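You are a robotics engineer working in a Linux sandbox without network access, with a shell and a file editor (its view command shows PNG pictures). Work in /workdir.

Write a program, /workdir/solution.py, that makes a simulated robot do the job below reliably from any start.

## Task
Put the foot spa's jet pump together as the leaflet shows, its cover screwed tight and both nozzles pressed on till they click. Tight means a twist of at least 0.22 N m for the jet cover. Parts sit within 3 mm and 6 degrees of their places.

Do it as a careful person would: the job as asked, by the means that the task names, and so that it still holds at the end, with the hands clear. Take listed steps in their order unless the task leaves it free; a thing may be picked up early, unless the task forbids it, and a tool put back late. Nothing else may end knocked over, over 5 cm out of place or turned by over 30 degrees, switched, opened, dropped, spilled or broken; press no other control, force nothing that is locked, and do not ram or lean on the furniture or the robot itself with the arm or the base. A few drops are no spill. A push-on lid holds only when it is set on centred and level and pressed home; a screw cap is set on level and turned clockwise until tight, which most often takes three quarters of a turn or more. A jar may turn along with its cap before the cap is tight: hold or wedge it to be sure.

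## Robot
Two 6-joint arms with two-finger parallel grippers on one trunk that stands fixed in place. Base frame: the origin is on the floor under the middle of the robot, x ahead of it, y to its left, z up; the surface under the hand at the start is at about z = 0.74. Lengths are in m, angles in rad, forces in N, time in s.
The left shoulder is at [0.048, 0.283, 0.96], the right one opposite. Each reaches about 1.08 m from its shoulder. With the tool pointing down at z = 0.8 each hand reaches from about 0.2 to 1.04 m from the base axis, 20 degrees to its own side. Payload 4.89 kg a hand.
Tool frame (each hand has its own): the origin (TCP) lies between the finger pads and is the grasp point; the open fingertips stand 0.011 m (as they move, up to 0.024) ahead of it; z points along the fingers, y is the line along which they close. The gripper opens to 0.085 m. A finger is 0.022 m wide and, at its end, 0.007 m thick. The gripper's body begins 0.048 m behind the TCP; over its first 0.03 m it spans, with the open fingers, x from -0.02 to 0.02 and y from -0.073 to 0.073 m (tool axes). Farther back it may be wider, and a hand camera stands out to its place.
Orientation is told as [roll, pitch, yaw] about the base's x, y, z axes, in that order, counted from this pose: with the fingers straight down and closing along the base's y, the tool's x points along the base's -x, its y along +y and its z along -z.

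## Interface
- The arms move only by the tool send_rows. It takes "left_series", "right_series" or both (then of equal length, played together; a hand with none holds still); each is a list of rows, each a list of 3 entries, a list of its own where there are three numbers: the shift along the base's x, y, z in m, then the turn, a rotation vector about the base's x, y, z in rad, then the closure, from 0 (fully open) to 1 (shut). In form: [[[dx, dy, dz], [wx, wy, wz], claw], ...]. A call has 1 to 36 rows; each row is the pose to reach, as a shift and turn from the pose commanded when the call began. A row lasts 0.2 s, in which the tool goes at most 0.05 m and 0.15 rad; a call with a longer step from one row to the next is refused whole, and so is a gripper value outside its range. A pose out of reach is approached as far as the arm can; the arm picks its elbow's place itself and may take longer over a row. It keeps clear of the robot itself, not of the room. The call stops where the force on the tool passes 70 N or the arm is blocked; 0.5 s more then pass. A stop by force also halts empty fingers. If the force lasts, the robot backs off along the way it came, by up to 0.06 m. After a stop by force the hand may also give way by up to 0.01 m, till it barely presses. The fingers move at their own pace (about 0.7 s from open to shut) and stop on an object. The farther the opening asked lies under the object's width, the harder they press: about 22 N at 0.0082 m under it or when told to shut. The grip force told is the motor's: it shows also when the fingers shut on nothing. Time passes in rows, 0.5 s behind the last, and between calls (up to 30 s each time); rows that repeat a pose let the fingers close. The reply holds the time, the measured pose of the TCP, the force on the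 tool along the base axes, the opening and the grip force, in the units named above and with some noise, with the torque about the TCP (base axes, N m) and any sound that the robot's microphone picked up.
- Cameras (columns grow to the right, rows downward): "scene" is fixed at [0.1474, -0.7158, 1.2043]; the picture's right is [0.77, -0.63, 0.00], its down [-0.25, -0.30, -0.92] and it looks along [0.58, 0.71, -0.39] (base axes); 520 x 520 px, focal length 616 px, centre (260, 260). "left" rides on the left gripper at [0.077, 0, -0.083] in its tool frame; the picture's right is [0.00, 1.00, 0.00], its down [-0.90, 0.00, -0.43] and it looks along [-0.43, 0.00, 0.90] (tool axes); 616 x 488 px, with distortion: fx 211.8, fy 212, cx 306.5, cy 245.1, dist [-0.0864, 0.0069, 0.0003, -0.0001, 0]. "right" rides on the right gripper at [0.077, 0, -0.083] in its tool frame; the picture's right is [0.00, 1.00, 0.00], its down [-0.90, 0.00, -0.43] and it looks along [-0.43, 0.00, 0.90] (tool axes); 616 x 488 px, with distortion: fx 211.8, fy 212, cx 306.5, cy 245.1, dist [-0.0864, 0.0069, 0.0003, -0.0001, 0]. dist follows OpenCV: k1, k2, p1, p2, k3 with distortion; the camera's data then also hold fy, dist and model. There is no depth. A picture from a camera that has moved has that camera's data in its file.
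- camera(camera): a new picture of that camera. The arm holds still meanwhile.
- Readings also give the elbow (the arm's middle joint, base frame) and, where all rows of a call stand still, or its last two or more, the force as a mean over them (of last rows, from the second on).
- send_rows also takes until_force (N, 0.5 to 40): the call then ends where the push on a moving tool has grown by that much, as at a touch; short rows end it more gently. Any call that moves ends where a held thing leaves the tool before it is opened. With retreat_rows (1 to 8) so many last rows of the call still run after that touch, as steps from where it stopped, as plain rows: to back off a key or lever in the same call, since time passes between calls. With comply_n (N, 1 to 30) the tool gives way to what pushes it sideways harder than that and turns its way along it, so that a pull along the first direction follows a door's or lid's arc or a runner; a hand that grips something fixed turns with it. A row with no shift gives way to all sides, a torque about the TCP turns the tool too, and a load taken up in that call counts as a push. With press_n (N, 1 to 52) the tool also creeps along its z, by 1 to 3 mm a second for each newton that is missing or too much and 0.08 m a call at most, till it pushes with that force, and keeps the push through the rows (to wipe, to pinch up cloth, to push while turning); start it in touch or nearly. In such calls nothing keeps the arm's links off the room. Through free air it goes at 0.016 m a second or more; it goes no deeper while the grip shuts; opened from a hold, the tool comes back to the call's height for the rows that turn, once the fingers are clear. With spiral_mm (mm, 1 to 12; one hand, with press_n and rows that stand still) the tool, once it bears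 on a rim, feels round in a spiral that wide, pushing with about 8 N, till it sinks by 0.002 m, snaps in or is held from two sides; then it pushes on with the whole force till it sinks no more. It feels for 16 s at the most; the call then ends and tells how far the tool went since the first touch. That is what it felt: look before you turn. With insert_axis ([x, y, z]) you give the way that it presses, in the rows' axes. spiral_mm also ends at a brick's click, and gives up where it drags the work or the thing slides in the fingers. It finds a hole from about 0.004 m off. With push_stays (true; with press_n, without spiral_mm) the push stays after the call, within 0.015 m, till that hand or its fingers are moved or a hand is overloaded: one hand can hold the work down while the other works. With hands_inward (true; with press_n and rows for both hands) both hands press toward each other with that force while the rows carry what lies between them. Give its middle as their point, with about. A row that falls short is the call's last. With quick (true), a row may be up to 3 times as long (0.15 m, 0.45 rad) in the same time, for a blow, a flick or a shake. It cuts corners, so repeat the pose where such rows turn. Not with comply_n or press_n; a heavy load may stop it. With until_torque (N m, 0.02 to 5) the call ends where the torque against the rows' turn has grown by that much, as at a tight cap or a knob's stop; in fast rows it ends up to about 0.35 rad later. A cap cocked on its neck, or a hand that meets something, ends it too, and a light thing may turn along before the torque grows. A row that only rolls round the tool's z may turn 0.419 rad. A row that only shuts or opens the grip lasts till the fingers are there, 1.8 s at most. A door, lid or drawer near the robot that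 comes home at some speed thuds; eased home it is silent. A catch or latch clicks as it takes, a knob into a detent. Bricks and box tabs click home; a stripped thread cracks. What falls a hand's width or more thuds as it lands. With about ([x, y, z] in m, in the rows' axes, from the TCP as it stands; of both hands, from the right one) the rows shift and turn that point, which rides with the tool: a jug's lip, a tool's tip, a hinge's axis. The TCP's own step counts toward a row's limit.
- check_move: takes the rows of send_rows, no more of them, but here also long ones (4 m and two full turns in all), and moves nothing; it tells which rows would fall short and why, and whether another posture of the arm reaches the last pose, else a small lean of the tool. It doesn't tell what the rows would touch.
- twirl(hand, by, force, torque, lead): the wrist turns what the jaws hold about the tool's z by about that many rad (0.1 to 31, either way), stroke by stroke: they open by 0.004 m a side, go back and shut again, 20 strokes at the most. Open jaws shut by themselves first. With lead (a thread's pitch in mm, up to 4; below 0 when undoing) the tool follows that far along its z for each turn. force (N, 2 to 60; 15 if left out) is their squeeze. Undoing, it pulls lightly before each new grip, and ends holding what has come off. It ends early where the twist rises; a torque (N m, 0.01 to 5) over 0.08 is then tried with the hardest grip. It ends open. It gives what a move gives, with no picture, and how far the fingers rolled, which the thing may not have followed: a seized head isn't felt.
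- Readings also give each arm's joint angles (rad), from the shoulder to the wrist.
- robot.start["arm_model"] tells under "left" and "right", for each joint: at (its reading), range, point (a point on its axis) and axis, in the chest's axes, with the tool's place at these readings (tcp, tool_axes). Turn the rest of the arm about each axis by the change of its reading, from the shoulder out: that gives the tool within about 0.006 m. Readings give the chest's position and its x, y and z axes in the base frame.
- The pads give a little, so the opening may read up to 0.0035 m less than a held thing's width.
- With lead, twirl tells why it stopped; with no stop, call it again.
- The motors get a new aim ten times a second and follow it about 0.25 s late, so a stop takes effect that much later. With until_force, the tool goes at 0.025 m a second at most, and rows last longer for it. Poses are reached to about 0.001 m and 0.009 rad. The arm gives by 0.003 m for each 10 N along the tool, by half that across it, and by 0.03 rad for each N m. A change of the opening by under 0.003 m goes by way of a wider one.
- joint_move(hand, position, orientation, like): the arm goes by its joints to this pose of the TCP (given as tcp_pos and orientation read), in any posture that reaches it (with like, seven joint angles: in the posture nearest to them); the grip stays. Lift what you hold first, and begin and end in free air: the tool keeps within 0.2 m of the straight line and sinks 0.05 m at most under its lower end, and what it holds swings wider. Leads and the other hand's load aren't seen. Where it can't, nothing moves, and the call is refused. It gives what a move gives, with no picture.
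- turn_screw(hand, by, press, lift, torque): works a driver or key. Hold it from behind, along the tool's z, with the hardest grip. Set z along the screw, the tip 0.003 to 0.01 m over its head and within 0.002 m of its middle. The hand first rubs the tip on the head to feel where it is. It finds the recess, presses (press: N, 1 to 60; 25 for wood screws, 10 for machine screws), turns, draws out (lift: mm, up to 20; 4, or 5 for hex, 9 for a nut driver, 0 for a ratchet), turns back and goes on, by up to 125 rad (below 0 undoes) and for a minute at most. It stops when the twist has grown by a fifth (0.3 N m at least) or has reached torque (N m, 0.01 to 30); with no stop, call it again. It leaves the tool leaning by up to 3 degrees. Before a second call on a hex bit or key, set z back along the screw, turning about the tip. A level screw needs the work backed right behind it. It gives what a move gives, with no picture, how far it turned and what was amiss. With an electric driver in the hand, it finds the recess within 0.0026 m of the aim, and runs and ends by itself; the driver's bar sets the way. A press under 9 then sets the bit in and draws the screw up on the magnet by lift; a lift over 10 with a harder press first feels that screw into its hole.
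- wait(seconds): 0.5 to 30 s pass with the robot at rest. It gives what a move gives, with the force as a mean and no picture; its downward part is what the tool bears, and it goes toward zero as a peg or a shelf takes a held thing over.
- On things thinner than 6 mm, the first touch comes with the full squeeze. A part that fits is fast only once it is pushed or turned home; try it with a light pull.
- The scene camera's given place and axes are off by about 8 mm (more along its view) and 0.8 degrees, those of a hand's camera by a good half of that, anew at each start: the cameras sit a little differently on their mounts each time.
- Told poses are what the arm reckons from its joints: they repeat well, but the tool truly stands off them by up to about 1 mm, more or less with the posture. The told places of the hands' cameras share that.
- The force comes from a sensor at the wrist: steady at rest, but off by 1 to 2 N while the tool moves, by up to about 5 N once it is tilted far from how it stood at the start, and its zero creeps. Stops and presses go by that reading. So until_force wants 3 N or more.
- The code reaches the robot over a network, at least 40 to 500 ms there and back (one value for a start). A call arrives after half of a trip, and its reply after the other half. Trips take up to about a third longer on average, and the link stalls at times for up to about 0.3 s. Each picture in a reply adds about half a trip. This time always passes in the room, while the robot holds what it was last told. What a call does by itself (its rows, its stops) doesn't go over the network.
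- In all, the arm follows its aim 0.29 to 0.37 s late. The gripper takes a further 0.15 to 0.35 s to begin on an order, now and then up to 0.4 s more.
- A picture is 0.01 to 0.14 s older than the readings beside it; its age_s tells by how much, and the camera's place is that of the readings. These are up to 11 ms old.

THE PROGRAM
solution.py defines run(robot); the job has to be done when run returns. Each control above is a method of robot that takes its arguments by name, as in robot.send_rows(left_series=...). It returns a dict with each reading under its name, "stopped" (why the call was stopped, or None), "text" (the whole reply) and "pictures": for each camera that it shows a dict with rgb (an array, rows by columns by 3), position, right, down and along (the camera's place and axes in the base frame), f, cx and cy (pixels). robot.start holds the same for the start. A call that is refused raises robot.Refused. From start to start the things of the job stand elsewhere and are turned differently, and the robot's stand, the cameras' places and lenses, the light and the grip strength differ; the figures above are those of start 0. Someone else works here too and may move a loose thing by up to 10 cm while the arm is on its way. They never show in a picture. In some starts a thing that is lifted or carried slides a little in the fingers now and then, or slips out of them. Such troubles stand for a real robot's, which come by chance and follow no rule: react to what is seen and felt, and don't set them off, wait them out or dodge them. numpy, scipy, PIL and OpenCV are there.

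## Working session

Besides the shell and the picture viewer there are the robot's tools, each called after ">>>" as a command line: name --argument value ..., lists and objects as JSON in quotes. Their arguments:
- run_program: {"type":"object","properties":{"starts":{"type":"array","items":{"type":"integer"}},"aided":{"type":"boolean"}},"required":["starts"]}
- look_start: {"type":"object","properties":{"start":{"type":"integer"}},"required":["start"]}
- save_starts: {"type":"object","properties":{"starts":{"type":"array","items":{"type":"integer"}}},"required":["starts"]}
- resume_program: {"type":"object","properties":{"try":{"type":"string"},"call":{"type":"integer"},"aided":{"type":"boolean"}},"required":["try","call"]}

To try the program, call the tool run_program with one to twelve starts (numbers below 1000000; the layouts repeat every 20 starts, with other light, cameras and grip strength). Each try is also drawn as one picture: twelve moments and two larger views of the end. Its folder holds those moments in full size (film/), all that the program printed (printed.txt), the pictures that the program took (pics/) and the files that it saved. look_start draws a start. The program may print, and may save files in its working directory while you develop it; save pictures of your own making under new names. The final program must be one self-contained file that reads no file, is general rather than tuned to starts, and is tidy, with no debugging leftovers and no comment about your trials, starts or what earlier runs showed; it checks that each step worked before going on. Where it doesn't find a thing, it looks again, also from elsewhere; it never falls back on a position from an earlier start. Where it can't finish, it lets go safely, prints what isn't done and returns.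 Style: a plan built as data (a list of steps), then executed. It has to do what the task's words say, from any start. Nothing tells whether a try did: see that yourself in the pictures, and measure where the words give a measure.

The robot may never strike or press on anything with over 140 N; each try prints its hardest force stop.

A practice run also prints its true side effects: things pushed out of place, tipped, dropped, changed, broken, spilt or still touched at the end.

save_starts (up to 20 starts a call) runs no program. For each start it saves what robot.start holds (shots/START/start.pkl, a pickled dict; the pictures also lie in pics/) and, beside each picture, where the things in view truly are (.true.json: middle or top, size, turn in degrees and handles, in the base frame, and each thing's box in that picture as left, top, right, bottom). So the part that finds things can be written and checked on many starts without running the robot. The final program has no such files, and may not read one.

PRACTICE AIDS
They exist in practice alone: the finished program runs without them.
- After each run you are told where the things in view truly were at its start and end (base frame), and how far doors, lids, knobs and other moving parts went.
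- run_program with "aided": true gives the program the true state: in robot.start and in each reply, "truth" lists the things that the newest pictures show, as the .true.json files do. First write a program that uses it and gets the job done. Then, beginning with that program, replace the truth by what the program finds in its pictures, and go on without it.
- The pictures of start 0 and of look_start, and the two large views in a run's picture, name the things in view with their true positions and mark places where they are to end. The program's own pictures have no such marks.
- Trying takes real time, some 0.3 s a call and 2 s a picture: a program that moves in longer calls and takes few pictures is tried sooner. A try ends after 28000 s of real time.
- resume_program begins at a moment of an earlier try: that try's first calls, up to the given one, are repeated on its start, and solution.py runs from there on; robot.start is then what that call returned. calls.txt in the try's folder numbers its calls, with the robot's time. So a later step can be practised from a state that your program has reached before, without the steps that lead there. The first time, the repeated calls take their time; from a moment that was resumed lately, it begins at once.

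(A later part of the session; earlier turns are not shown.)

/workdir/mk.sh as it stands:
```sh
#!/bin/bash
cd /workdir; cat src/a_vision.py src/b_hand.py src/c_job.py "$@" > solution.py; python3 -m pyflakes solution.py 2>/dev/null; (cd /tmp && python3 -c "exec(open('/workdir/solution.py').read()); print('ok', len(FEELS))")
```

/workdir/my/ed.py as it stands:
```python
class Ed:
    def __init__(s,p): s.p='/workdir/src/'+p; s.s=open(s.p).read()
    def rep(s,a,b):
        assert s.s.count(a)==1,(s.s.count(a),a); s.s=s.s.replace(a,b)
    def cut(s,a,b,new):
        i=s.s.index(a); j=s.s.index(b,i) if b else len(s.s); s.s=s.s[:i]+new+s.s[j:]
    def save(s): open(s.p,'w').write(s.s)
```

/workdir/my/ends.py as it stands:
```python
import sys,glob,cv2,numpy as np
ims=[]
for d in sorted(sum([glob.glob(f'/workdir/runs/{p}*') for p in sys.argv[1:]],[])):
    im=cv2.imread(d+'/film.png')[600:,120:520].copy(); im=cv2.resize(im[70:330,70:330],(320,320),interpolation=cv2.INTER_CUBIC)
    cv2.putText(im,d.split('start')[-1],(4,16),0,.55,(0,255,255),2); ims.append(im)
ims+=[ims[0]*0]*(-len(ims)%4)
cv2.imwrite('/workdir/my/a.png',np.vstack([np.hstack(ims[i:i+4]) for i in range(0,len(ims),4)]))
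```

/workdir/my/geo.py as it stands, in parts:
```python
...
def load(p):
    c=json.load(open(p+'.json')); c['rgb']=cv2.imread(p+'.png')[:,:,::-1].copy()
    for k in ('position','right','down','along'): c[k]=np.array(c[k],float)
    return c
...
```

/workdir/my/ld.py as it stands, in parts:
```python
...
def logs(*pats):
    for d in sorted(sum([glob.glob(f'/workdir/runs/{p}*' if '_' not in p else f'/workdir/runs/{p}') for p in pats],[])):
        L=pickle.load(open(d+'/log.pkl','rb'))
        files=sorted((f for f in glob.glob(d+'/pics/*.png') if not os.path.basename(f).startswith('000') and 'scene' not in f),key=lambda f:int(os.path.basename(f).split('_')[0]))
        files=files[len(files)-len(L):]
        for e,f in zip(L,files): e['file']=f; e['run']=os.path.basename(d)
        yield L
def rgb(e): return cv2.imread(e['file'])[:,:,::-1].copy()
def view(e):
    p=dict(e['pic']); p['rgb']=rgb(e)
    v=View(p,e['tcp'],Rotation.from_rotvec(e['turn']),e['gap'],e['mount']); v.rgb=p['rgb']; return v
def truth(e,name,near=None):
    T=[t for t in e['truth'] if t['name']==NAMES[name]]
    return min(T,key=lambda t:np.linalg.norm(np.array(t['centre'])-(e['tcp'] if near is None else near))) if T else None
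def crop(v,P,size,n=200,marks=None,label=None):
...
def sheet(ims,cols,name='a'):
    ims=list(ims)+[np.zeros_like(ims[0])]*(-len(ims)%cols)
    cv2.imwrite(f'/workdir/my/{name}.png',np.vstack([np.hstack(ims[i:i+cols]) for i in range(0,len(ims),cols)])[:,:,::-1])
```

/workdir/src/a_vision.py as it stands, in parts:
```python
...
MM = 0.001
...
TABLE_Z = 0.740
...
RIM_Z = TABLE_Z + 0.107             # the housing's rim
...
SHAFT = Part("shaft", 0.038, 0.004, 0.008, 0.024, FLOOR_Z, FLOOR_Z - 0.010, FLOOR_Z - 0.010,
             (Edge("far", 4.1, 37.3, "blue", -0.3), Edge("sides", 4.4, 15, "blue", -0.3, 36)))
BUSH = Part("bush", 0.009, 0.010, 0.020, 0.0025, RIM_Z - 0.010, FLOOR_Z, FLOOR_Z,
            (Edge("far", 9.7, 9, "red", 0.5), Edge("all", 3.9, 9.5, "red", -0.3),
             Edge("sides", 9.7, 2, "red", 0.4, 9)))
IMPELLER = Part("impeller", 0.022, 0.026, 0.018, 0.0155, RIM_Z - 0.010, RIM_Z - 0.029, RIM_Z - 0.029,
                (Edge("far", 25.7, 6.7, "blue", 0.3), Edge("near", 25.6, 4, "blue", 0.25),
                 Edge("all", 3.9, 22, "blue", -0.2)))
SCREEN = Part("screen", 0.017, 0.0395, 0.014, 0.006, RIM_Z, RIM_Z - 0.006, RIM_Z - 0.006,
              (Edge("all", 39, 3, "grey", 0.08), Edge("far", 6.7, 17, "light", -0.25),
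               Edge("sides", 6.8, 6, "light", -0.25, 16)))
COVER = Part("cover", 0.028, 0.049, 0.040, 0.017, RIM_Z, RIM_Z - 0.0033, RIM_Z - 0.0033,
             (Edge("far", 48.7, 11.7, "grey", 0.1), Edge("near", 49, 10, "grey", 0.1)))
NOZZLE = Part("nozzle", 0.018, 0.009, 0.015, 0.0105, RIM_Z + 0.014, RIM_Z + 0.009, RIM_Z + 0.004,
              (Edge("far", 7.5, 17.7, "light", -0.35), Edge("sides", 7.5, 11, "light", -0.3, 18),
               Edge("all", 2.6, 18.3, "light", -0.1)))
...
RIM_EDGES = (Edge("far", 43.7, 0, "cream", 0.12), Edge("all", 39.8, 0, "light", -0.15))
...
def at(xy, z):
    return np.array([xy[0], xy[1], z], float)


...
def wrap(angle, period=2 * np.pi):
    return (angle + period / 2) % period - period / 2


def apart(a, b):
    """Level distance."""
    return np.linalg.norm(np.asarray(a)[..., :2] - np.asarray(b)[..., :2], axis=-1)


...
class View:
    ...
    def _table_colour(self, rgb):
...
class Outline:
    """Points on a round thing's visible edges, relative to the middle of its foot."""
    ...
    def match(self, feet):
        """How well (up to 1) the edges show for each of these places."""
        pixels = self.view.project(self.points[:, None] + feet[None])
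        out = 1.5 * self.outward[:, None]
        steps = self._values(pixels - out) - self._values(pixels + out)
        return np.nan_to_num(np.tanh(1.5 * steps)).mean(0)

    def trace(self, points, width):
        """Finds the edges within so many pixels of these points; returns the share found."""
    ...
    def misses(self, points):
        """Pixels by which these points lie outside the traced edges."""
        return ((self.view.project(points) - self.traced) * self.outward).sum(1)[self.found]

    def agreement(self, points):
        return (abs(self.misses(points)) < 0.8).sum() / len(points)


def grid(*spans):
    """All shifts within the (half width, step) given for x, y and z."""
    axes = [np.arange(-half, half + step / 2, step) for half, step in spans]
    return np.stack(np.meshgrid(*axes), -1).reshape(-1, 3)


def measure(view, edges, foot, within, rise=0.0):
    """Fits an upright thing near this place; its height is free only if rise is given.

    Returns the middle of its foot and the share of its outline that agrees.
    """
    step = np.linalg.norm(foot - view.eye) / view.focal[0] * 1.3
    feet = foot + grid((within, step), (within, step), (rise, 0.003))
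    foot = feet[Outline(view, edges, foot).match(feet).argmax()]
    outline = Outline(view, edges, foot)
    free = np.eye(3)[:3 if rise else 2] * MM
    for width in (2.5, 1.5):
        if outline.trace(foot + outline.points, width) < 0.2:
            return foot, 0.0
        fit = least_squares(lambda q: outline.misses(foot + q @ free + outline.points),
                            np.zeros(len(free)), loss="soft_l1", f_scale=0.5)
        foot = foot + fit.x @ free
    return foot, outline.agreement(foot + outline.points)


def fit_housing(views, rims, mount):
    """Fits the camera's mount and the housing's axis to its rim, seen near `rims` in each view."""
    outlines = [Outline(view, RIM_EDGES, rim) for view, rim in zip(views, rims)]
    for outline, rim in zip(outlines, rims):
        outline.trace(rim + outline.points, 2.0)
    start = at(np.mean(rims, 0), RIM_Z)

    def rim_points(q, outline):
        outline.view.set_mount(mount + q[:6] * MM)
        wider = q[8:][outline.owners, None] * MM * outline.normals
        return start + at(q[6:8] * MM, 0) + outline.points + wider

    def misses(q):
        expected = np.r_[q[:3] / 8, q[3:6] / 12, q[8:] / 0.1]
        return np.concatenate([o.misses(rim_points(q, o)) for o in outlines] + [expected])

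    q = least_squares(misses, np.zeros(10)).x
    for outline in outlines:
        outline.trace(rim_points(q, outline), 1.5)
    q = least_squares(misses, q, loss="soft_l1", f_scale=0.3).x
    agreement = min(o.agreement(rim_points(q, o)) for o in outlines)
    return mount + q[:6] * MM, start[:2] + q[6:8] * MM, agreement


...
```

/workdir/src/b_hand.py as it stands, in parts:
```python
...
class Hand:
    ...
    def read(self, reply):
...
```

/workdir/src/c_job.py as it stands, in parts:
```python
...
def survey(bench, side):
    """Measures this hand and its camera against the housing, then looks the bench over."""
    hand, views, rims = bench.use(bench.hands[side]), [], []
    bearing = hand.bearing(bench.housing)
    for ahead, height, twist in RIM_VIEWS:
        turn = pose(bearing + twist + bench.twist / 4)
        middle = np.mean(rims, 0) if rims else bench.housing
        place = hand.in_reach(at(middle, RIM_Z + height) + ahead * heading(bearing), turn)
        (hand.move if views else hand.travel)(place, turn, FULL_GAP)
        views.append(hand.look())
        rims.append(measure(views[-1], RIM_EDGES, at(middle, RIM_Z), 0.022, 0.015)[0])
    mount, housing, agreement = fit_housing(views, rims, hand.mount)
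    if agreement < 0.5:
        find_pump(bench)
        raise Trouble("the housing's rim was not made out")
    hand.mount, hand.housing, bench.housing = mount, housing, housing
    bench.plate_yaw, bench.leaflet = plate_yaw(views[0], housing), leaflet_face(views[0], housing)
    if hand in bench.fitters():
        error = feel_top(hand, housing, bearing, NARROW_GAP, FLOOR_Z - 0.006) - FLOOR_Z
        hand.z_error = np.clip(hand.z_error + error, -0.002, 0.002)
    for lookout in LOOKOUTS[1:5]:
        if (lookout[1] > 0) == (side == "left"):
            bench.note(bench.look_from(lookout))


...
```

>>> run_program --starts '[110,111,112,113,114,115,116,117,118,119,121,128]'

```text
start 110: the program ran to its end; ended at 580 s after 285 calls; force stops 0; side effects: none; picture: runs/025_start110/film.png
truly, at the start (base frame, m): ceramic shaft middle [0.695, 0.174, 0.765], turned -62.0 degrees; thrust bush middle [0.737, 0.314, 0.744], turned 98.0 degrees; impeller middle [0.787, 0.259, 0.751], turned -93.0 degrees; hair screen middle [0.846, 0.064, 0.748], turned 54.0 degrees; jet cover middle [0.594, -0.276, 0.754], turned -153.0 degrees; jet nozzle middle [0.837, -0.264, 0.749], turned 173.0 degrees; jet nozzle middle [0.849, -0.073, 0.749], turned -123.0 degrees; drying block middle [0.695, 0.174, 0.749], turned -62.0 degrees
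truly, at the end (base frame, m): hair screen middle [0.706, 0.06, 0.85], turned -21.0 degrees; jet cover middle [0.707, 0.06, 0.853], turned 88.0 degrees; jet nozzle middle [0.706, 0.024, 0.86], turned -162.0 degrees; jet nozzle middle [0.708, 0.096, 0.86], turned -113.0 degrees; drying block middle [0.695, 0.174, 0.749], turned -62.0 degrees
The jet pump is assembled.

start 111: the program ran to its end; ended at 582 s after 275 calls; force stops 0; side effects: none; picture: runs/025_start111/film.png
truly, at the start (base frame, m): ceramic shaft middle [0.709, 0.138, 0.765], turned -74.0 degrees; thrust bush middle [0.596, -0.062, 0.744], turned -19.0 degrees; impeller middle [0.847, 0.126, 0.751], turned 23.0 degrees; hair screen middle [0.658, -0.292, 0.748], turned 78.0 degrees; jet cover middle [0.79, -0.158, 0.754], turned -148.0 degrees; jet nozzle middle [0.846, -0.035, 0.749], turned -20.0 degrees; jet nozzle middle [0.593, -0.163, 0.749], turned 57.0 degrees; drying block middle [0.709, 0.138, 0.749], turned -74.0 degrees
truly, at the end (base frame, m): ceramic shaft middle [0.707, -0.04, 0.818], turned -89.0 degrees; impeller middle [0.708, -0.041, 0.829], turned -59.0 degrees; jet cover middle [0.707, -0.04, 0.853], turned 89.0 degrees; jet nozzle middle [0.708, -0.004, 0.86], turned -22.0 degrees; jet nozzle middle [0.706, -0.076, 0.86], turned 67.0 degrees; drying block middle [0.709, 0.138, 0.749], turned -74.0 degrees
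The jet pump is assembled.

start 112: the program ran to its end; ended at 446 s after 234 calls; force stops 0; side effects: none; picture: runs/025_start112/film.png
truly, at the start (base frame, m): ceramic shaft middle [0.554, 0.19, 0.765], turned -111.0 degrees; thrust bush middle [0.789, 0.152, 0.744], turned 139.0 degrees; impeller middle [0.68, -0.046, 0.751], turned 68.0 degrees; hair screen middle [0.807, -0.048, 0.748], turned -59.0 degrees; jet cover middle [0.505, 0.045, 0.754], turned -70.0 degrees; jet nozzle middle [0.436, -0.08, 0.749], turned 66.0 degrees; jet nozzle middle [0.668, -0.23, 0.749], turned 82.0 degrees; drying block middle [0.554, 0.19, 0.749], turned -111.0 degrees
truly, at the end (base frame, m): jet cover middle [0.657, 0.06, 0.853], turned 89.0 degrees; jet nozzle middle [0.658, 0.096, 0.86], turned 133.0 degrees; jet nozzle middle [0.656, 0.024, 0.86], turned 171.0 degrees; drying block middle [0.554, 0.19, 0.749], turned -111.0 degrees
The jet pump is assembled.

start 113: the program ran to its end; ended at 488 s after 237 calls; force stops 0; side effects: none; picture: runs/025_start113/film.png
truly, at the start (base frame, m): ceramic shaft middle [0.586, 0.163, 0.765], turned -121.0 degrees; thrust bush middle [0.739, 0.24, 0.744], turned 170.0 degrees; impeller middle [0.853, 0.292, 0.751], turned -41.0 degrees; hair screen middle [0.826, 0.048, 0.748], turned 126.0 degrees; jet cover middle [0.805, -0.212, 0.754], turned 106.0 degrees; jet nozzle middle [0.595, -0.084, 0.749], turned -109.0 degrees; jet nozzle middle [0.615, 0.006, 0.749], turned -153.0 degrees; drying block middle [0.586, 0.163, 0.749], turned -121.0 degrees
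truly, at the end (base frame, m): hair screen middle [0.707, 0.11, 0.85], turned 88.0 degrees; jet cover middle [0.707, 0.11, 0.853], turned 91.0 degrees; jet nozzle middle [0.708, 0.074, 0.86], turned -41.0 degrees; jet nozzle middle [0.707, 0.146, 0.86], turned -46.0 degrees; drying block middle [0.586, 0.163, 0.749], turned -121.0 degrees
The jet pump is assembled.

start 114: the program ran to its end; ended at 465 s after 234 calls; force stops 0; side effects: none; picture: runs/025_start114/film.png
truly, at the start (base frame, m): ceramic shaft middle [0.759, 0.225, 0.765], turned -80.0 degrees; thrust bush middle [0.717, 0.297, 0.744], turned -89.0 degrees; impeller middle [0.89, 0.282, 0.751], turned 7.0 degrees; hair screen middle [0.669, -0.248, 0.748], turned 44.0 degrees; jet cover middle [0.837, -0.133, 0.754], turned -165.0 degrees; jet nozzle middle [0.879, -0.233, 0.749], turned -122.0 degrees; jet nozzle middle [0.695, -0.103, 0.749], turned -85.0 degrees; drying block middle [0.759, 0.225, 0.749], turned -80.0 degrees
truly, at the end (base frame, m): impeller middle [0.707, 0.059, 0.829], turned -11.0 degrees; jet cover middle [0.707, 0.06, 0.853], turned 88.0 degrees; jet nozzle middle [0.708, 0.096, 0.86], turned -33.0 degrees; jet nozzle middle [0.706, 0.024, 0.86], turned -9.0 degrees; drying block middle [0.759, 0.225, 0.749], turned -80.0 degrees
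The jet pump is assembled.

start 115: the program ran to its end; ended at 511 s after 251 calls; force stops 0; side effects: none; picture: runs/025_start115/film.png
truly, at the start (base frame, m): ceramic shaft middle [0.701, 0.143, 0.765], turned -55.0 degrees; thrust bush middle [0.587, 0.13, 0.744], turned -81.0 degrees; impeller middle [0.728, 0.26, 0.751], turned 175.0 degrees; hair screen middle [0.654, -0.179, 0.748], turned -165.0 degrees; jet cover middle [0.802, -0.087, 0.754], turned -18.0 degrees; jet nozzle middle [0.743, -0.245, 0.749], turned 51.0 degrees; jet nozzle middle [0.57, -0.039, 0.749], turned 14.0 degrees; drying block middle [0.701, 0.143, 0.749], turned -55.0 degrees
truly, at the end (base frame, m): impeller middle [0.707, 0.009, 0.829], turned 153.0 degrees; jet cover middle [0.707, 0.01, 0.853], turned 87.0 degrees; jet nozzle middle [0.705, -0.026, 0.86], turned 69.0 degrees; jet nozzle middle [0.709, 0.046, 0.86], turned 20.0 degrees; drying block middle [0.701, 0.143, 0.749], turned -55.0 degrees
The jet pump is assembled.

start 116: the program ran to its end; ended at 608 s after 314 calls; force stops 0; side effects: none; picture: runs/025_start116/film.png
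truly, at the start (base frame, m): ceramic shaft middle [0.519, 0.191, 0.765], turned -93.0 degrees; thrust bush middle [0.673, 0.26, 0.744], turned -14.0 degrees; impeller middle [0.701, 0.398, 0.751], turned 128.0 degrees; hair screen middle [0.457, -0.029, 0.748], turned 114.0 degrees; jet cover middle [0.864, -0.177, 0.754], turned -139.0 degrees; jet nozzle middle [0.813, 0.044, 0.749], turned -21.0 degrees; jet nozzle middle [0.581, -0.269, 0.749], turned 135.0 degrees; drying block middle [0.519, 0.191, 0.749], turned -93.0 degrees; leaflet middle [0.98, 0.149, 0.873], turned -91.0 degrees
truly, at the end (base frame, m): hair screen middle [0.658, 0.06, 0.85], turned 59.0 degrees; jet cover middle [0.657, 0.06, 0.853], turned 90.0 degrees; jet nozzle middle [0.657, 0.096, 0.86], turned -21.0 degrees; jet nozzle middle [0.657, 0.024, 0.86], turned 157.0 degrees; drying block middle [0.519, 0.191, 0.749], turned -93.0 degrees; leaflet middle [0.98, 0.149, 0.873], turned -91.0 degrees
Trouble at 'slide the impeller onto the shaft': it slipped out of the fingers
The jet pump is assembled.

start 117: the program ran to its end; ended at 680 s after 341 calls; force stops 0; side effects: none; picture: runs/025_start117/film.png
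truly, at the start (base frame, m): ceramic shaft middle [0.698, 0.225, 0.765], turned -54.0 degrees; thrust bush middle [0.913, 0.288, 0.744], turned -48.0 degrees; impeller middle [0.785, -0.082, 0.751], turned -16.0 degrees; hair screen middle [0.937, -0.081, 0.748], turned 105.0 degrees; jet cover middle [0.787, -0.205, 0.754], turned -139.0 degrees; jet nozzle middle [0.935, 0.133, 0.749], turned 166.0 degrees; jet nozzle middle [0.752, -0.32, 0.749], turned 155.0 degrees; drying block middle [0.698, 0.225, 0.749], turned -54.0 degrees
truly, at the end (base frame, m): jet cover middle [0.807, 0.06, 0.853], turned 89.0 degrees; jet nozzle middle [0.806, 0.024, 0.86], turned -23.0 degrees; jet nozzle middle [0.808, 0.096, 0.86], turned 108.0 degrees; drying block middle [0.698, 0.225, 0.749], turned -54.0 degrees
Trouble at 'press the second nozzle on': it slipped out of the fingers
The jet pump is assembled.

start 118: the program ran to its end; ended at 561 s after 266 calls; force stops 0; side effects: none; picture: runs/025_start118/film.png
truly, at the start (base frame, m): ceramic shaft middle [0.791, 0.161, 0.765], turned -68.0 degrees; thrust bush middle [0.546, 0.028, 0.744], turned 72.0 degrees; impeller middle [0.674, 0.266, 0.751], turned 126.0 degrees; hair screen middle [0.732, -0.241, 0.748], turned 132.0 degrees; jet cover middle [0.57, -0.171, 0.754], turned 120.0 degrees; jet nozzle middle [0.829, -0.018, 0.749], turned -57.0 degrees; jet nozzle middle [0.626, -0.044, 0.749], turned 87.0 degrees; drying block middle [0.791, 0.161, 0.749], turned -68.0 degrees
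truly, at the end (base frame, m): impeller middle [0.707, 0.059, 0.829], turned 175.0 degrees; jet cover middle [0.707, 0.06, 0.853], turned 91.0 degrees; jet nozzle middle [0.708, 0.024, 0.86], turned 23.0 degrees; jet nozzle middle [0.706, 0.096, 0.86], turned -114.0 degrees; drying block middle [0.791, 0.162, 0.749], turned -68.0 degrees
Trouble at 'look the bench over from the left': the housing's rim was not made out
Trouble at 'look the bench over from the left': the housing's rim was not made out
The jet pump is assembled.

start 119: the program ran to its end; ended at 546 s after 272 calls; force stops 0; side effects: none; picture: runs/025_start119/film.png
truly, at the start (base frame, m): ceramic shaft middle [0.591, 0.265, 0.765], turned -103.0 degrees; thrust bush middle [0.767, 0.346, 0.744], turned -25.0 degrees; impeller middle [0.778, 0.474, 0.751], turned 96.0 degrees; hair screen middle [0.842, 0.213, 0.748], turned -170.0 degrees; jet cover middle [0.71, -0.017, 0.754], turned 52.0 degrees; jet nozzle middle [0.886, -0.174, 0.749], turned 58.0 degrees; jet nozzle middle [0.832, -0.052, 0.749], turned 85.0 degrees; drying block middle [0.591, 0.265, 0.749], turned -103.0 degrees
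truly, at the end (base frame, m): jet cover middle [0.707, 0.16, 0.853], turned -90.0 degrees; jet nozzle middle [0.707, 0.196, 0.86], turned -140.0 degrees; jet nozzle middle [0.707, 0.124, 0.86], turned -51.0 degrees; drying block middle [0.591, 0.265, 0.749], turned -103.0 degrees
The jet pump is assembled.

start 121: the program ran to its end; ended at 587 s after 298 calls; force stops 0; side effects: none; picture: runs/025_start121/film.png
truly, at the start (base frame, m): ceramic shaft middle [0.546, 0.113, 0.765], turned -98.0 degrees; thrust bush middle [0.607, 0.38, 0.744], turned 48.0 degrees; impeller middle [0.784, 0.25, 0.751], turned -108.0 degrees; hair screen middle [0.659, -0.134, 0.748], turned -138.0 degrees; jet cover middle [0.695, -0.304, 0.754], turned 173.0 degrees; jet nozzle middle [0.529, -0.254, 0.749], turned -89.0 degrees; jet nozzle middle [0.749, -0.095, 0.749], turned -107.0 degrees; drying block middle [0.546, 0.113, 0.749], turned -98.0 degrees
truly, at the end (base frame, m): ceramic shaft middle [0.657, 0.06, 0.818], turned -96.0 degrees; impeller middle [0.657, 0.06, 0.829], turned 160.0 degrees; hair screen middle [0.657, 0.06, 0.85], turned 172.0 degrees; jet cover middle [0.657, 0.06, 0.853], turned 89.0 degrees; jet nozzle middle [0.656, 0.024, 0.86], turned 68.0 degrees; jet nozzle middle [0.658, 0.096, 0.86], turned -130.0 degrees; drying block middle [0.546, 0.113, 0.749], turned -98.0 degrees
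Trouble at 'slide the impeller onto the shaft': it slipped out of the fingers
The jet pump is assembled.

start 128: the program ran to its end; ended at 464 s after 233 calls; force stops 0; side effects: none; picture: runs/025_start128/film.png
truly, at the start (base frame, m): ceramic shaft middle [0.798, 0.068, 0.765], turned -108.0 degrees; thrust bush middle [0.703, 0.107, 0.744], turned -7.0 degrees; impeller middle [0.706, 0.235, 0.751], turned -141.0 degrees; hair screen middle [0.816, -0.357, 0.748], turned 84.0 degrees; jet cover middle [0.82, -0.211, 0.754], turned 0.0 degrees; jet nozzle middle [0.593, 0.013, 0.749], turned -120.0 degrees; jet nozzle middle [0.587, -0.176, 0.749], turned -38.0 degrees
truly, at the end (base frame, m): impeller middle [0.708, -0.041, 0.829], turned -167.0 degrees; jet cover middle [0.707, -0.04, 0.853], turned -91.0 degrees; jet nozzle middle [0.708, -0.004, 0.86], turned -54.0 degrees; jet nozzle middle [0.706, -0.076, 0.86], turned 39.0 degrees
The jet pump is assembled.
```

```bash
cd /workdir; cp solution.py my/cand2.py; python3 my/ends.py 025; ls runs/025_start118/pics | head -50 | tr '\n' ' '; cat runs/025_start118/pics/$(ls runs/025_start118/pics | grep left.json | sed -n 2p)
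```

```text
000_left.json 000_left.png 000_right.json 000_right.png 000_scene.json 000_scene.png 004_right.json 004_right.png 006_right.json 006_right.png 009_right.json 009_right.png 011_right.json 011_right.png 014_right.json 014_right.png 025_right.json 025_right.png 027_right.json 027_right.png 031_left.json 031_left.png 034_left.json 034_left.png 036_left.json 036_left.png 039_left.json 039_left.png 044_right.json 044_right.png 049_right.json 049_right.png 053_left.json 053_left.png 056_left.json 056_left.png 058_left.json 058_left.png 061_left.json 061_left.png 066_right.json 066_right.png 071_right.json 071_right.png 075_left.json 075_left.png 078_left.json 078_left.png 080_left.json 080_left.png {"position": [0.6806, 0.0685, 1.0333], "right": [0.3215, 0.9469, -0.0056], "down": [0.8559, -0.288, 0.4297], "along": [0.4053, -0.143, -0.903], "f": 211.8, "cx": 306.5, "cy": 245.1, "fy": 212.0, "dist": [-0.0864, 0.0069, 0.0003, -0.0001, 0], "model": "radial", "age_s": 0.031}
```

View /workdir/my/a.png

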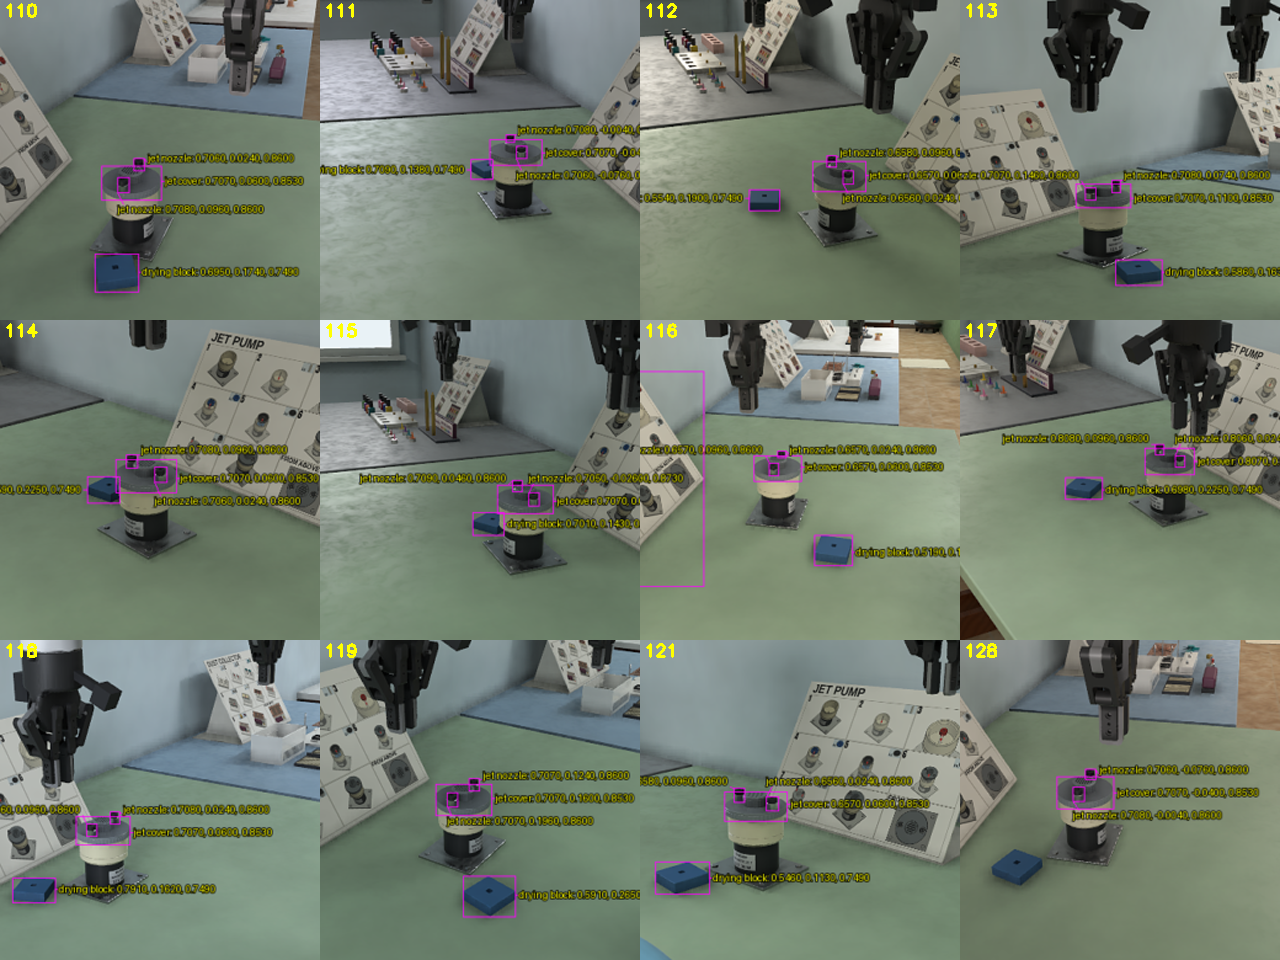

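```bash
cd /workdir && printf '\nPLAN[:] = PLAN[:3]\n' > src/x_sur.py && ./mk.sh src/z_dev.py src/x_sur.py
```

```text
ok 40
```

>>> run_program --starts '[118]' --aided true

```text
start 118: the program ran to its end; ended at 128 s after 57 calls; force stops 0; side effects: none; picture: runs/026_start118/film.png
truly, at the start (base frame, m): ceramic shaft middle [0.791, 0.161, 0.765], turned -68.0 degrees; thrust bush middle [0.546, 0.028, 0.744], turned 72.0 degrees; impeller middle [0.674, 0.266, 0.751], turned 126.0 degrees; hair screen middle [0.732, -0.241, 0.748], turned 132.0 degrees; jet cover middle [0.57, -0.171, 0.754], turned 120.0 degrees; jet nozzle middle [0.829, -0.018, 0.749], turned -57.0 degrees; jet nozzle middle [0.626, -0.044, 0.749], turned 87.0 degrees; drying block middle [0.791, 0.161, 0.749], turned -68.0 degrees
truly, at the end (base frame, m): ceramic shaft middle [0.791, 0.161, 0.765], turned -68.0 degrees; thrust bush middle [0.546, 0.028, 0.744], turned 72.0 degrees; impeller middle [0.674, 0.266, 0.751], turned 126.0 degrees; hair screen middle [0.732, -0.241, 0.748], turned 132.0 degrees; jet cover middle [0.57, -0.171, 0.754], turned 120.0 degrees; jet nozzle middle [0.829, -0.018, 0.749], turned -57.0 degrees; jet nozzle middle [0.626, -0.044, 0.749], turned 87.0 degrees; drying block middle [0.791, 0.161, 0.749], turned -68.0 degrees; leaflet middle [0.963, 0.082, 0.873], turned -91.0 degrees
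Trouble at 'look the bench over from the left': the housing's rim was not made out
The jet pump is assembled.
```

```bash
cd /workdir && ./mk.sh; grep "measure\|fit_housing" runs/026_start118/notes.txt | sed -E 's/\(\. .*->/->/; s/\(\(\..*->/->/' | cut -c1-170; echo; grep -h "fit_housing" runs/0{14,17,18,19,2[0-3]}*/notes.txt | sed -E 's/.* (\S+)\) $/\1/' | sort -n | uniq | head -20 | tr '\n' ' '
```

```text
ok 40
5 measure -> ([0.6997 0.055 0.8466] 0.8125) 
7 measure -> ([0.7093 0.0523 0.8462] 0.9264) 
9 measure -> ([0.7005 0.0558 0.8461] 0.865) 
11 measure -> ([0.7015 0.065 0.8462] 0.7515) 
11 fit_housing (-> ([-0.0002 -0.0284 -0.1041 -0.0082 0.0017 0.0016] [0.7071 0.0597] 0.8364) 
24 measure -> ([0.7037 0.0597 0.8477] 0.8125) 
26 measure -> ([0.7062 0.0569 0.8479] 0.9141) 
28 measure -> ([0.704 0.0596 0.848] 0.7853) 
30 measure -> ([0.7059 0.0654 0.8456] 0.4606) 
30 fit_housing (-> ([0.0006 -0.03 -0.1062 0.0081 0.002 0.0036] [0.707 0.0603] 0.3455) 
41 measure -> ([0.7038 0.0587 0.848] 0.8646) 
43 measure -> ([0.7071 0.0569 0.8478] 0.9448) 
45 measure -> ([0.7044 0.059 0.8478] 0.8221) 
47 measure -> ([0.7051 0.0622 0.8478] 0.8405) 
47 fit_housing (-> ([0.0006 -0.0323 -0.1064 -0.0034 0.0005 0.0029] [0.7069 0.0599] 0.8712) 

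0.7083 0.75 0.7552 0.7604 0.776 0.7865 0.7917 0.7969 0.8021 0.8073 0.816 0.8177 0.8221 0.8281 0.8333 0.8344 0.8385 0.8405 0.8436 0.8438 
```

```bash
cd /workdir && cat > my/t13.py <<'E'
exec(open('/workdir/my/ld.py').read())
ims=[]
for L in logs('026'):
    for e in L:
        if e['tag'][0]=='survey' and e['side']=='left':
            v=view(e); c=at((.7045,.06),RIM_Z)
            f,a=measure(v,RIM_EDGES,c,.022,.015); o=Outline(v,RIM_EDGES,f)
            rgb_=cv2.GaussianBlur(v.rgb.astype(np.float32),(0,0),.6)
            print(e['n'],f,a,v._table_colour(rgb_),e['pic'].get('age_s'))
            ims.append(crop(v,c,.14,320,marks=f+o.points,label=str(e['n'])))
sheet(ims,4)
E
python3 my/t13.py
```

```text
24 [0.7037 0.0597 0.8477] 0.8177083333333334 [120.4078 142.4288 124.9652] 0.038
26 [0.7062 0.0569 0.8478] 0.9141104294478528 [122.0504 144.2004 127.2006] 0.048
28 [0.704  0.0596 0.8481] 0.7791411042944786 [126.073  149.2325 131.0813] 0.047
30 [0.7058 0.0654 0.8457] 0.44242424242424244 [122.425  144.2328 127.1917] 0.034
41 [0.7038 0.0587 0.848 ] 0.8697916666666666 [120.9889 143.0893 125.1731] 0.048
43 [0.7071 0.0569 0.8478] 0.950920245398773 [132.4357 155.8489 137.9962] 0.027
45 [0.7044 0.059  0.8478] 0.8220858895705522 [123.3383 146.263  128.1748] 0.047
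47 [0.7051 0.0622 0.8478] 0.8404907975460123 [124.9397 147.6763 129.7209] 0.043
```

View /workdir/my/a.png

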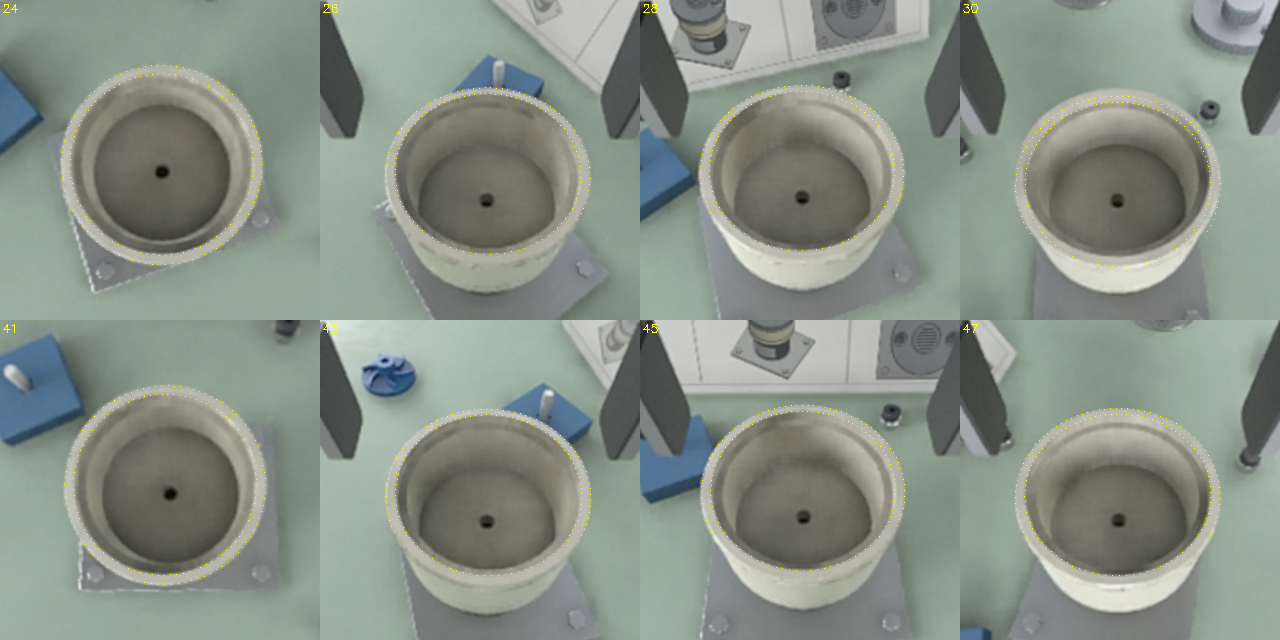

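```bash
cd /workdir && nproc && cat > my/t14.py <<'E'
import os; os.environ['OMP_NUM_THREADS']='1'; os.environ['OPENBLAS_NUM_THREADS']='1'
exec(open('/workdir/my/ld.py').read())
from multiprocessing import Pool
P={p.name:p for p in (SHAFT,BUSH,IMPELLER,SCREEN,COVER,NOZZLE)}
def refine(view,edges,foot,free):
    outline = Outline(view, edges, foot)
    for width in (2.5, 1.5):
        if outline.trace(foot + outline.points, width) < 0.2:
            return foot, 0.0
        fit = least_squares(lambda q: outline.misses(foot + q @ free + outline.points),np.zeros(len(free)), loss="soft_l1", f_scale=0.5)
        foot = foot + fit.x @ free
    return foot, outline.agreement(foot + outline.points)
def cands(view,edges,foot,within,rise=0.):
    step = np.linalg.norm(foot - view.eye) / view.focal[0] * 1.3
    feet = foot + grid((within, step), (within, step), (rise, 0.003))
    m=Outline(view, edges, foot).match(feet); free=np.eye(3)[:3 if rise else 2]*MM
    return [refine(view,edges,feet[i],free) for i in np.argsort(-m)[:8]]
def job(L):
    rng=np.random.default_rng(0); out=[]; h=[e['housing'] for e in L if e['housing'] is not None][-1]
    for e in L:
        if e['tag'][0]=='survey':
            v=view(e)
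            for k in range(2):
                out.append(('rim',e['run'],e['n'],cands(v,RIM_EDGES,at(h+rng.uniform(-.003,.003,2),RIM_Z),.016,.009),None))
        elif e['tag'][0]=='take_upright' and e['truth']:
            p=P[e['tag'][1]]; t=truth(e,p.name)
            if not t or t['tilt']>3 or (p is SHAFT and t['centre'][2]<.762): continue
            f=at(t['centre'],TABLE_Z+.006*(p is SHAFT)); v=view(e)
            for k in range(3): out.append((p.name,e['run'],e['n'],cands(v,p.edges,f+at(rng.uniform(-.002,.002,2),0),.006),f))
    return out
R=sum(Pool(min(8,os.cpu_count())).map(job,list(logs('014','018','023','026'))),[])
pickle.dump(R,open('/workdir/my/t14.pkl','wb'))
for name in ['rim',*P]:
    Q=[r for r in R if r[0]==name]
    if not Q: continue
    B=[max(r[3],key=lambda f:f[1]) for r in Q]
    d=np.array([np.linalg.norm(b[0]-r[3][0][0]) for r,b in zip(Q,B)])*1e3
    print(name,len(Q),'agree first',np.percentile([r[3][0][1] for r in Q],[0,1,50]),'best',np.percentile([b[1] for b in B],[0,1,50]),'moved',np.percentile(d,[50,95,100]))
    for r,b,x in zip(Q,B,d):
        if x>.4: print('   ',r[1],r[2],round(x,2),np.round([f[1] for f in r[3]],2), '' if r[4] is None else np.round([apart(r[3][0][0],r[4])*1e3,apart(b[0],r[4])*1e3],2))
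E
time python3 my/t14.py
```

```text
2
rim 536 agree first [0.4182 0.6096 0.913 ] best [0.6042 0.6841 0.9202] moved [0.0186 0.0963 3.8047]
    018_start66 23 0.98 [0.67 0.77 0.84 0.83 0.5  0.53 0.51 0.69] 
    018_start66 23 0.59 [0.75 0.85 0.77 0.52 0.47 0.54 0.53 0.74] 
    026_start118 30 3.79 [0.42 0.44 0.79 0.44 0.42 0.82 0.59 0.8 ] 
    026_start118 30 3.8 [0.42 0.77 0.45 0.82 0.44 0.79 0.36 0.44] 
shaft 60 agree first [0.8163 0.8404 0.9592] best [0.8571 0.8692 0.9796] moved [0.     0.0219 0.061 ]
bush 69 agree first [0.9552 0.9552 1.    ] best [0.9552 0.9552 1.    ] moved [0.     0.007  0.0144]
impeller 81 agree first [0.6917 0.705  0.85  ] best [0.7167 0.7167 0.8583] moved [0.0083 0.0258 0.034 ]
screen 72 agree first [0.6963 0.7016 0.8593] best [0.7259 0.7364 0.8815] moved [0.0192 0.0591 0.0804]
cover 39 agree first [0.5957 0.6038 0.8542] best [0.6596 0.6623 0.8958] moved [0.0277 0.0718 0.1207]
nozzle 75 agree first [0.2203 0.2203 0.9831] best [0.2373 0.2498 0.9831] moved [0.     0.0112 0.1968]
real	0m54.693s
user	1m29.987s
sys	0m8.384s
```

```bash
cd /workdir && python3 - <<'E'
import sys,pickle; sys.path.insert(0,'my')
from ed import Ed
R=pickle.load(open('my/t14.pkl','rb'))
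print({(r[1],r[2]) for r in R if r[0]=='nozzle' and r[3][0][1]<.8})
e=Ed('a_vision.py')
e.cut('def measure(','def fit_housing(','''def refine(view, edges, foot, free):
    """Moves an outline along the free axes onto the nearest edges; returns as measure does."""
    outline = Outline(view, edges, foot)
    for width in (2.5, 1.5):
        if outline.trace(foot + outline.points, width) < 0.2:
            return foot, 0.0
        fit = least_squares(lambda q: outline.misses(foot + q @ free + outline.points),
                            np.zeros(len(free)), loss="soft_l1", f_scale=0.5)
        foot = foot + fit.x @ free
    return foot, outline.agreement(foot + outline.points)


def measure(view, edges, foot, within, rise=0.0):
    """Fits an upright thing near this place; its height is free only if rise is given.

    Returns the middle of its foot and the share of its outline that agrees.
    """
    step = np.linalg.norm(foot - view.eye) / view.focal[0] * 1.3
    feet = foot + grid((within, step), (within, step), (rise, 0.003))
    likeliest = feet[np.argsort(-Outline(view, edges, foot).match(feet))[:8]]
    free = np.eye(3)[:3 if rise else 2] * MM
    return max((refine(view, edges, each, free) for each in likeliest), key=lambda fit: fit[1])


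''')
e.save()
e=Ed('c_job.py'); e.rep('''    if agreement < 0.5:
        find_pump''','''    if agreement < 0.55:
        find_pump'''); e.save()
E
cat > my/t15.py <<'E'
exec(open('/workdir/my/ld.py').read())
import re
new=find_spouts; old={}; exec(open('/workdir/src_bak2/a_vision.py').read(),old); D=[]
for L in logs('018'):
    N=open('/workdir/runs/'+L[0]['run']+'/notes.txt').read(); byn={e['n']:e for e in L}
    for m in re.finditer(r'(\d+) find_spouts \(\. \[(.*?)\]',N):
        if int(m[1]) not in byn: continue
        v=view(byn[int(m[1])]); f=np.array(m[2].split(),float); a,b=new(v,f),old['find_spouts'](v,f)
        D.append((apart(a[0],b[0])*1e3,abs(wrap(a[1]-b[1],np.pi))*36))
print(len(D),np.percentile(D,[50,95,100],axis=0))
E
python3 my/t15.py; ./mk.sh src/z_dev.py
```

```text
{('018_start63', 209)}
ok 40Traceback (most recent call last):
  File "/workdir/my/t15.py", line 10, in <module>
    print(len(D),np.percentile(D,[50,95,100],axis=0))
                 ~~~~~~~~~~~~~^^^^^^^^^^^^^^^^^^^^^^
    return _quantile_unchecked(
        a, q, axis, out, overwrite_input, method, keepdims, weights)
    return _ureduce(a,
                    func=_quantile_ureduce_func,
    ...<5 lines>...
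                    overwrite_input=overwrite_input,
                    method=method)
    r = func(a, **kwargs)
    result = _quantile(arr,
                       quantiles=q,
    ...<2 lines>...
                       out=out,
                       weights=wgt)
    slices_having_nans = np.isnan(arr[-1, ...])
                                  ~~~^^^^^^^^^
IndexError: index -1 is out of bounds for axis 0 with size 0
```

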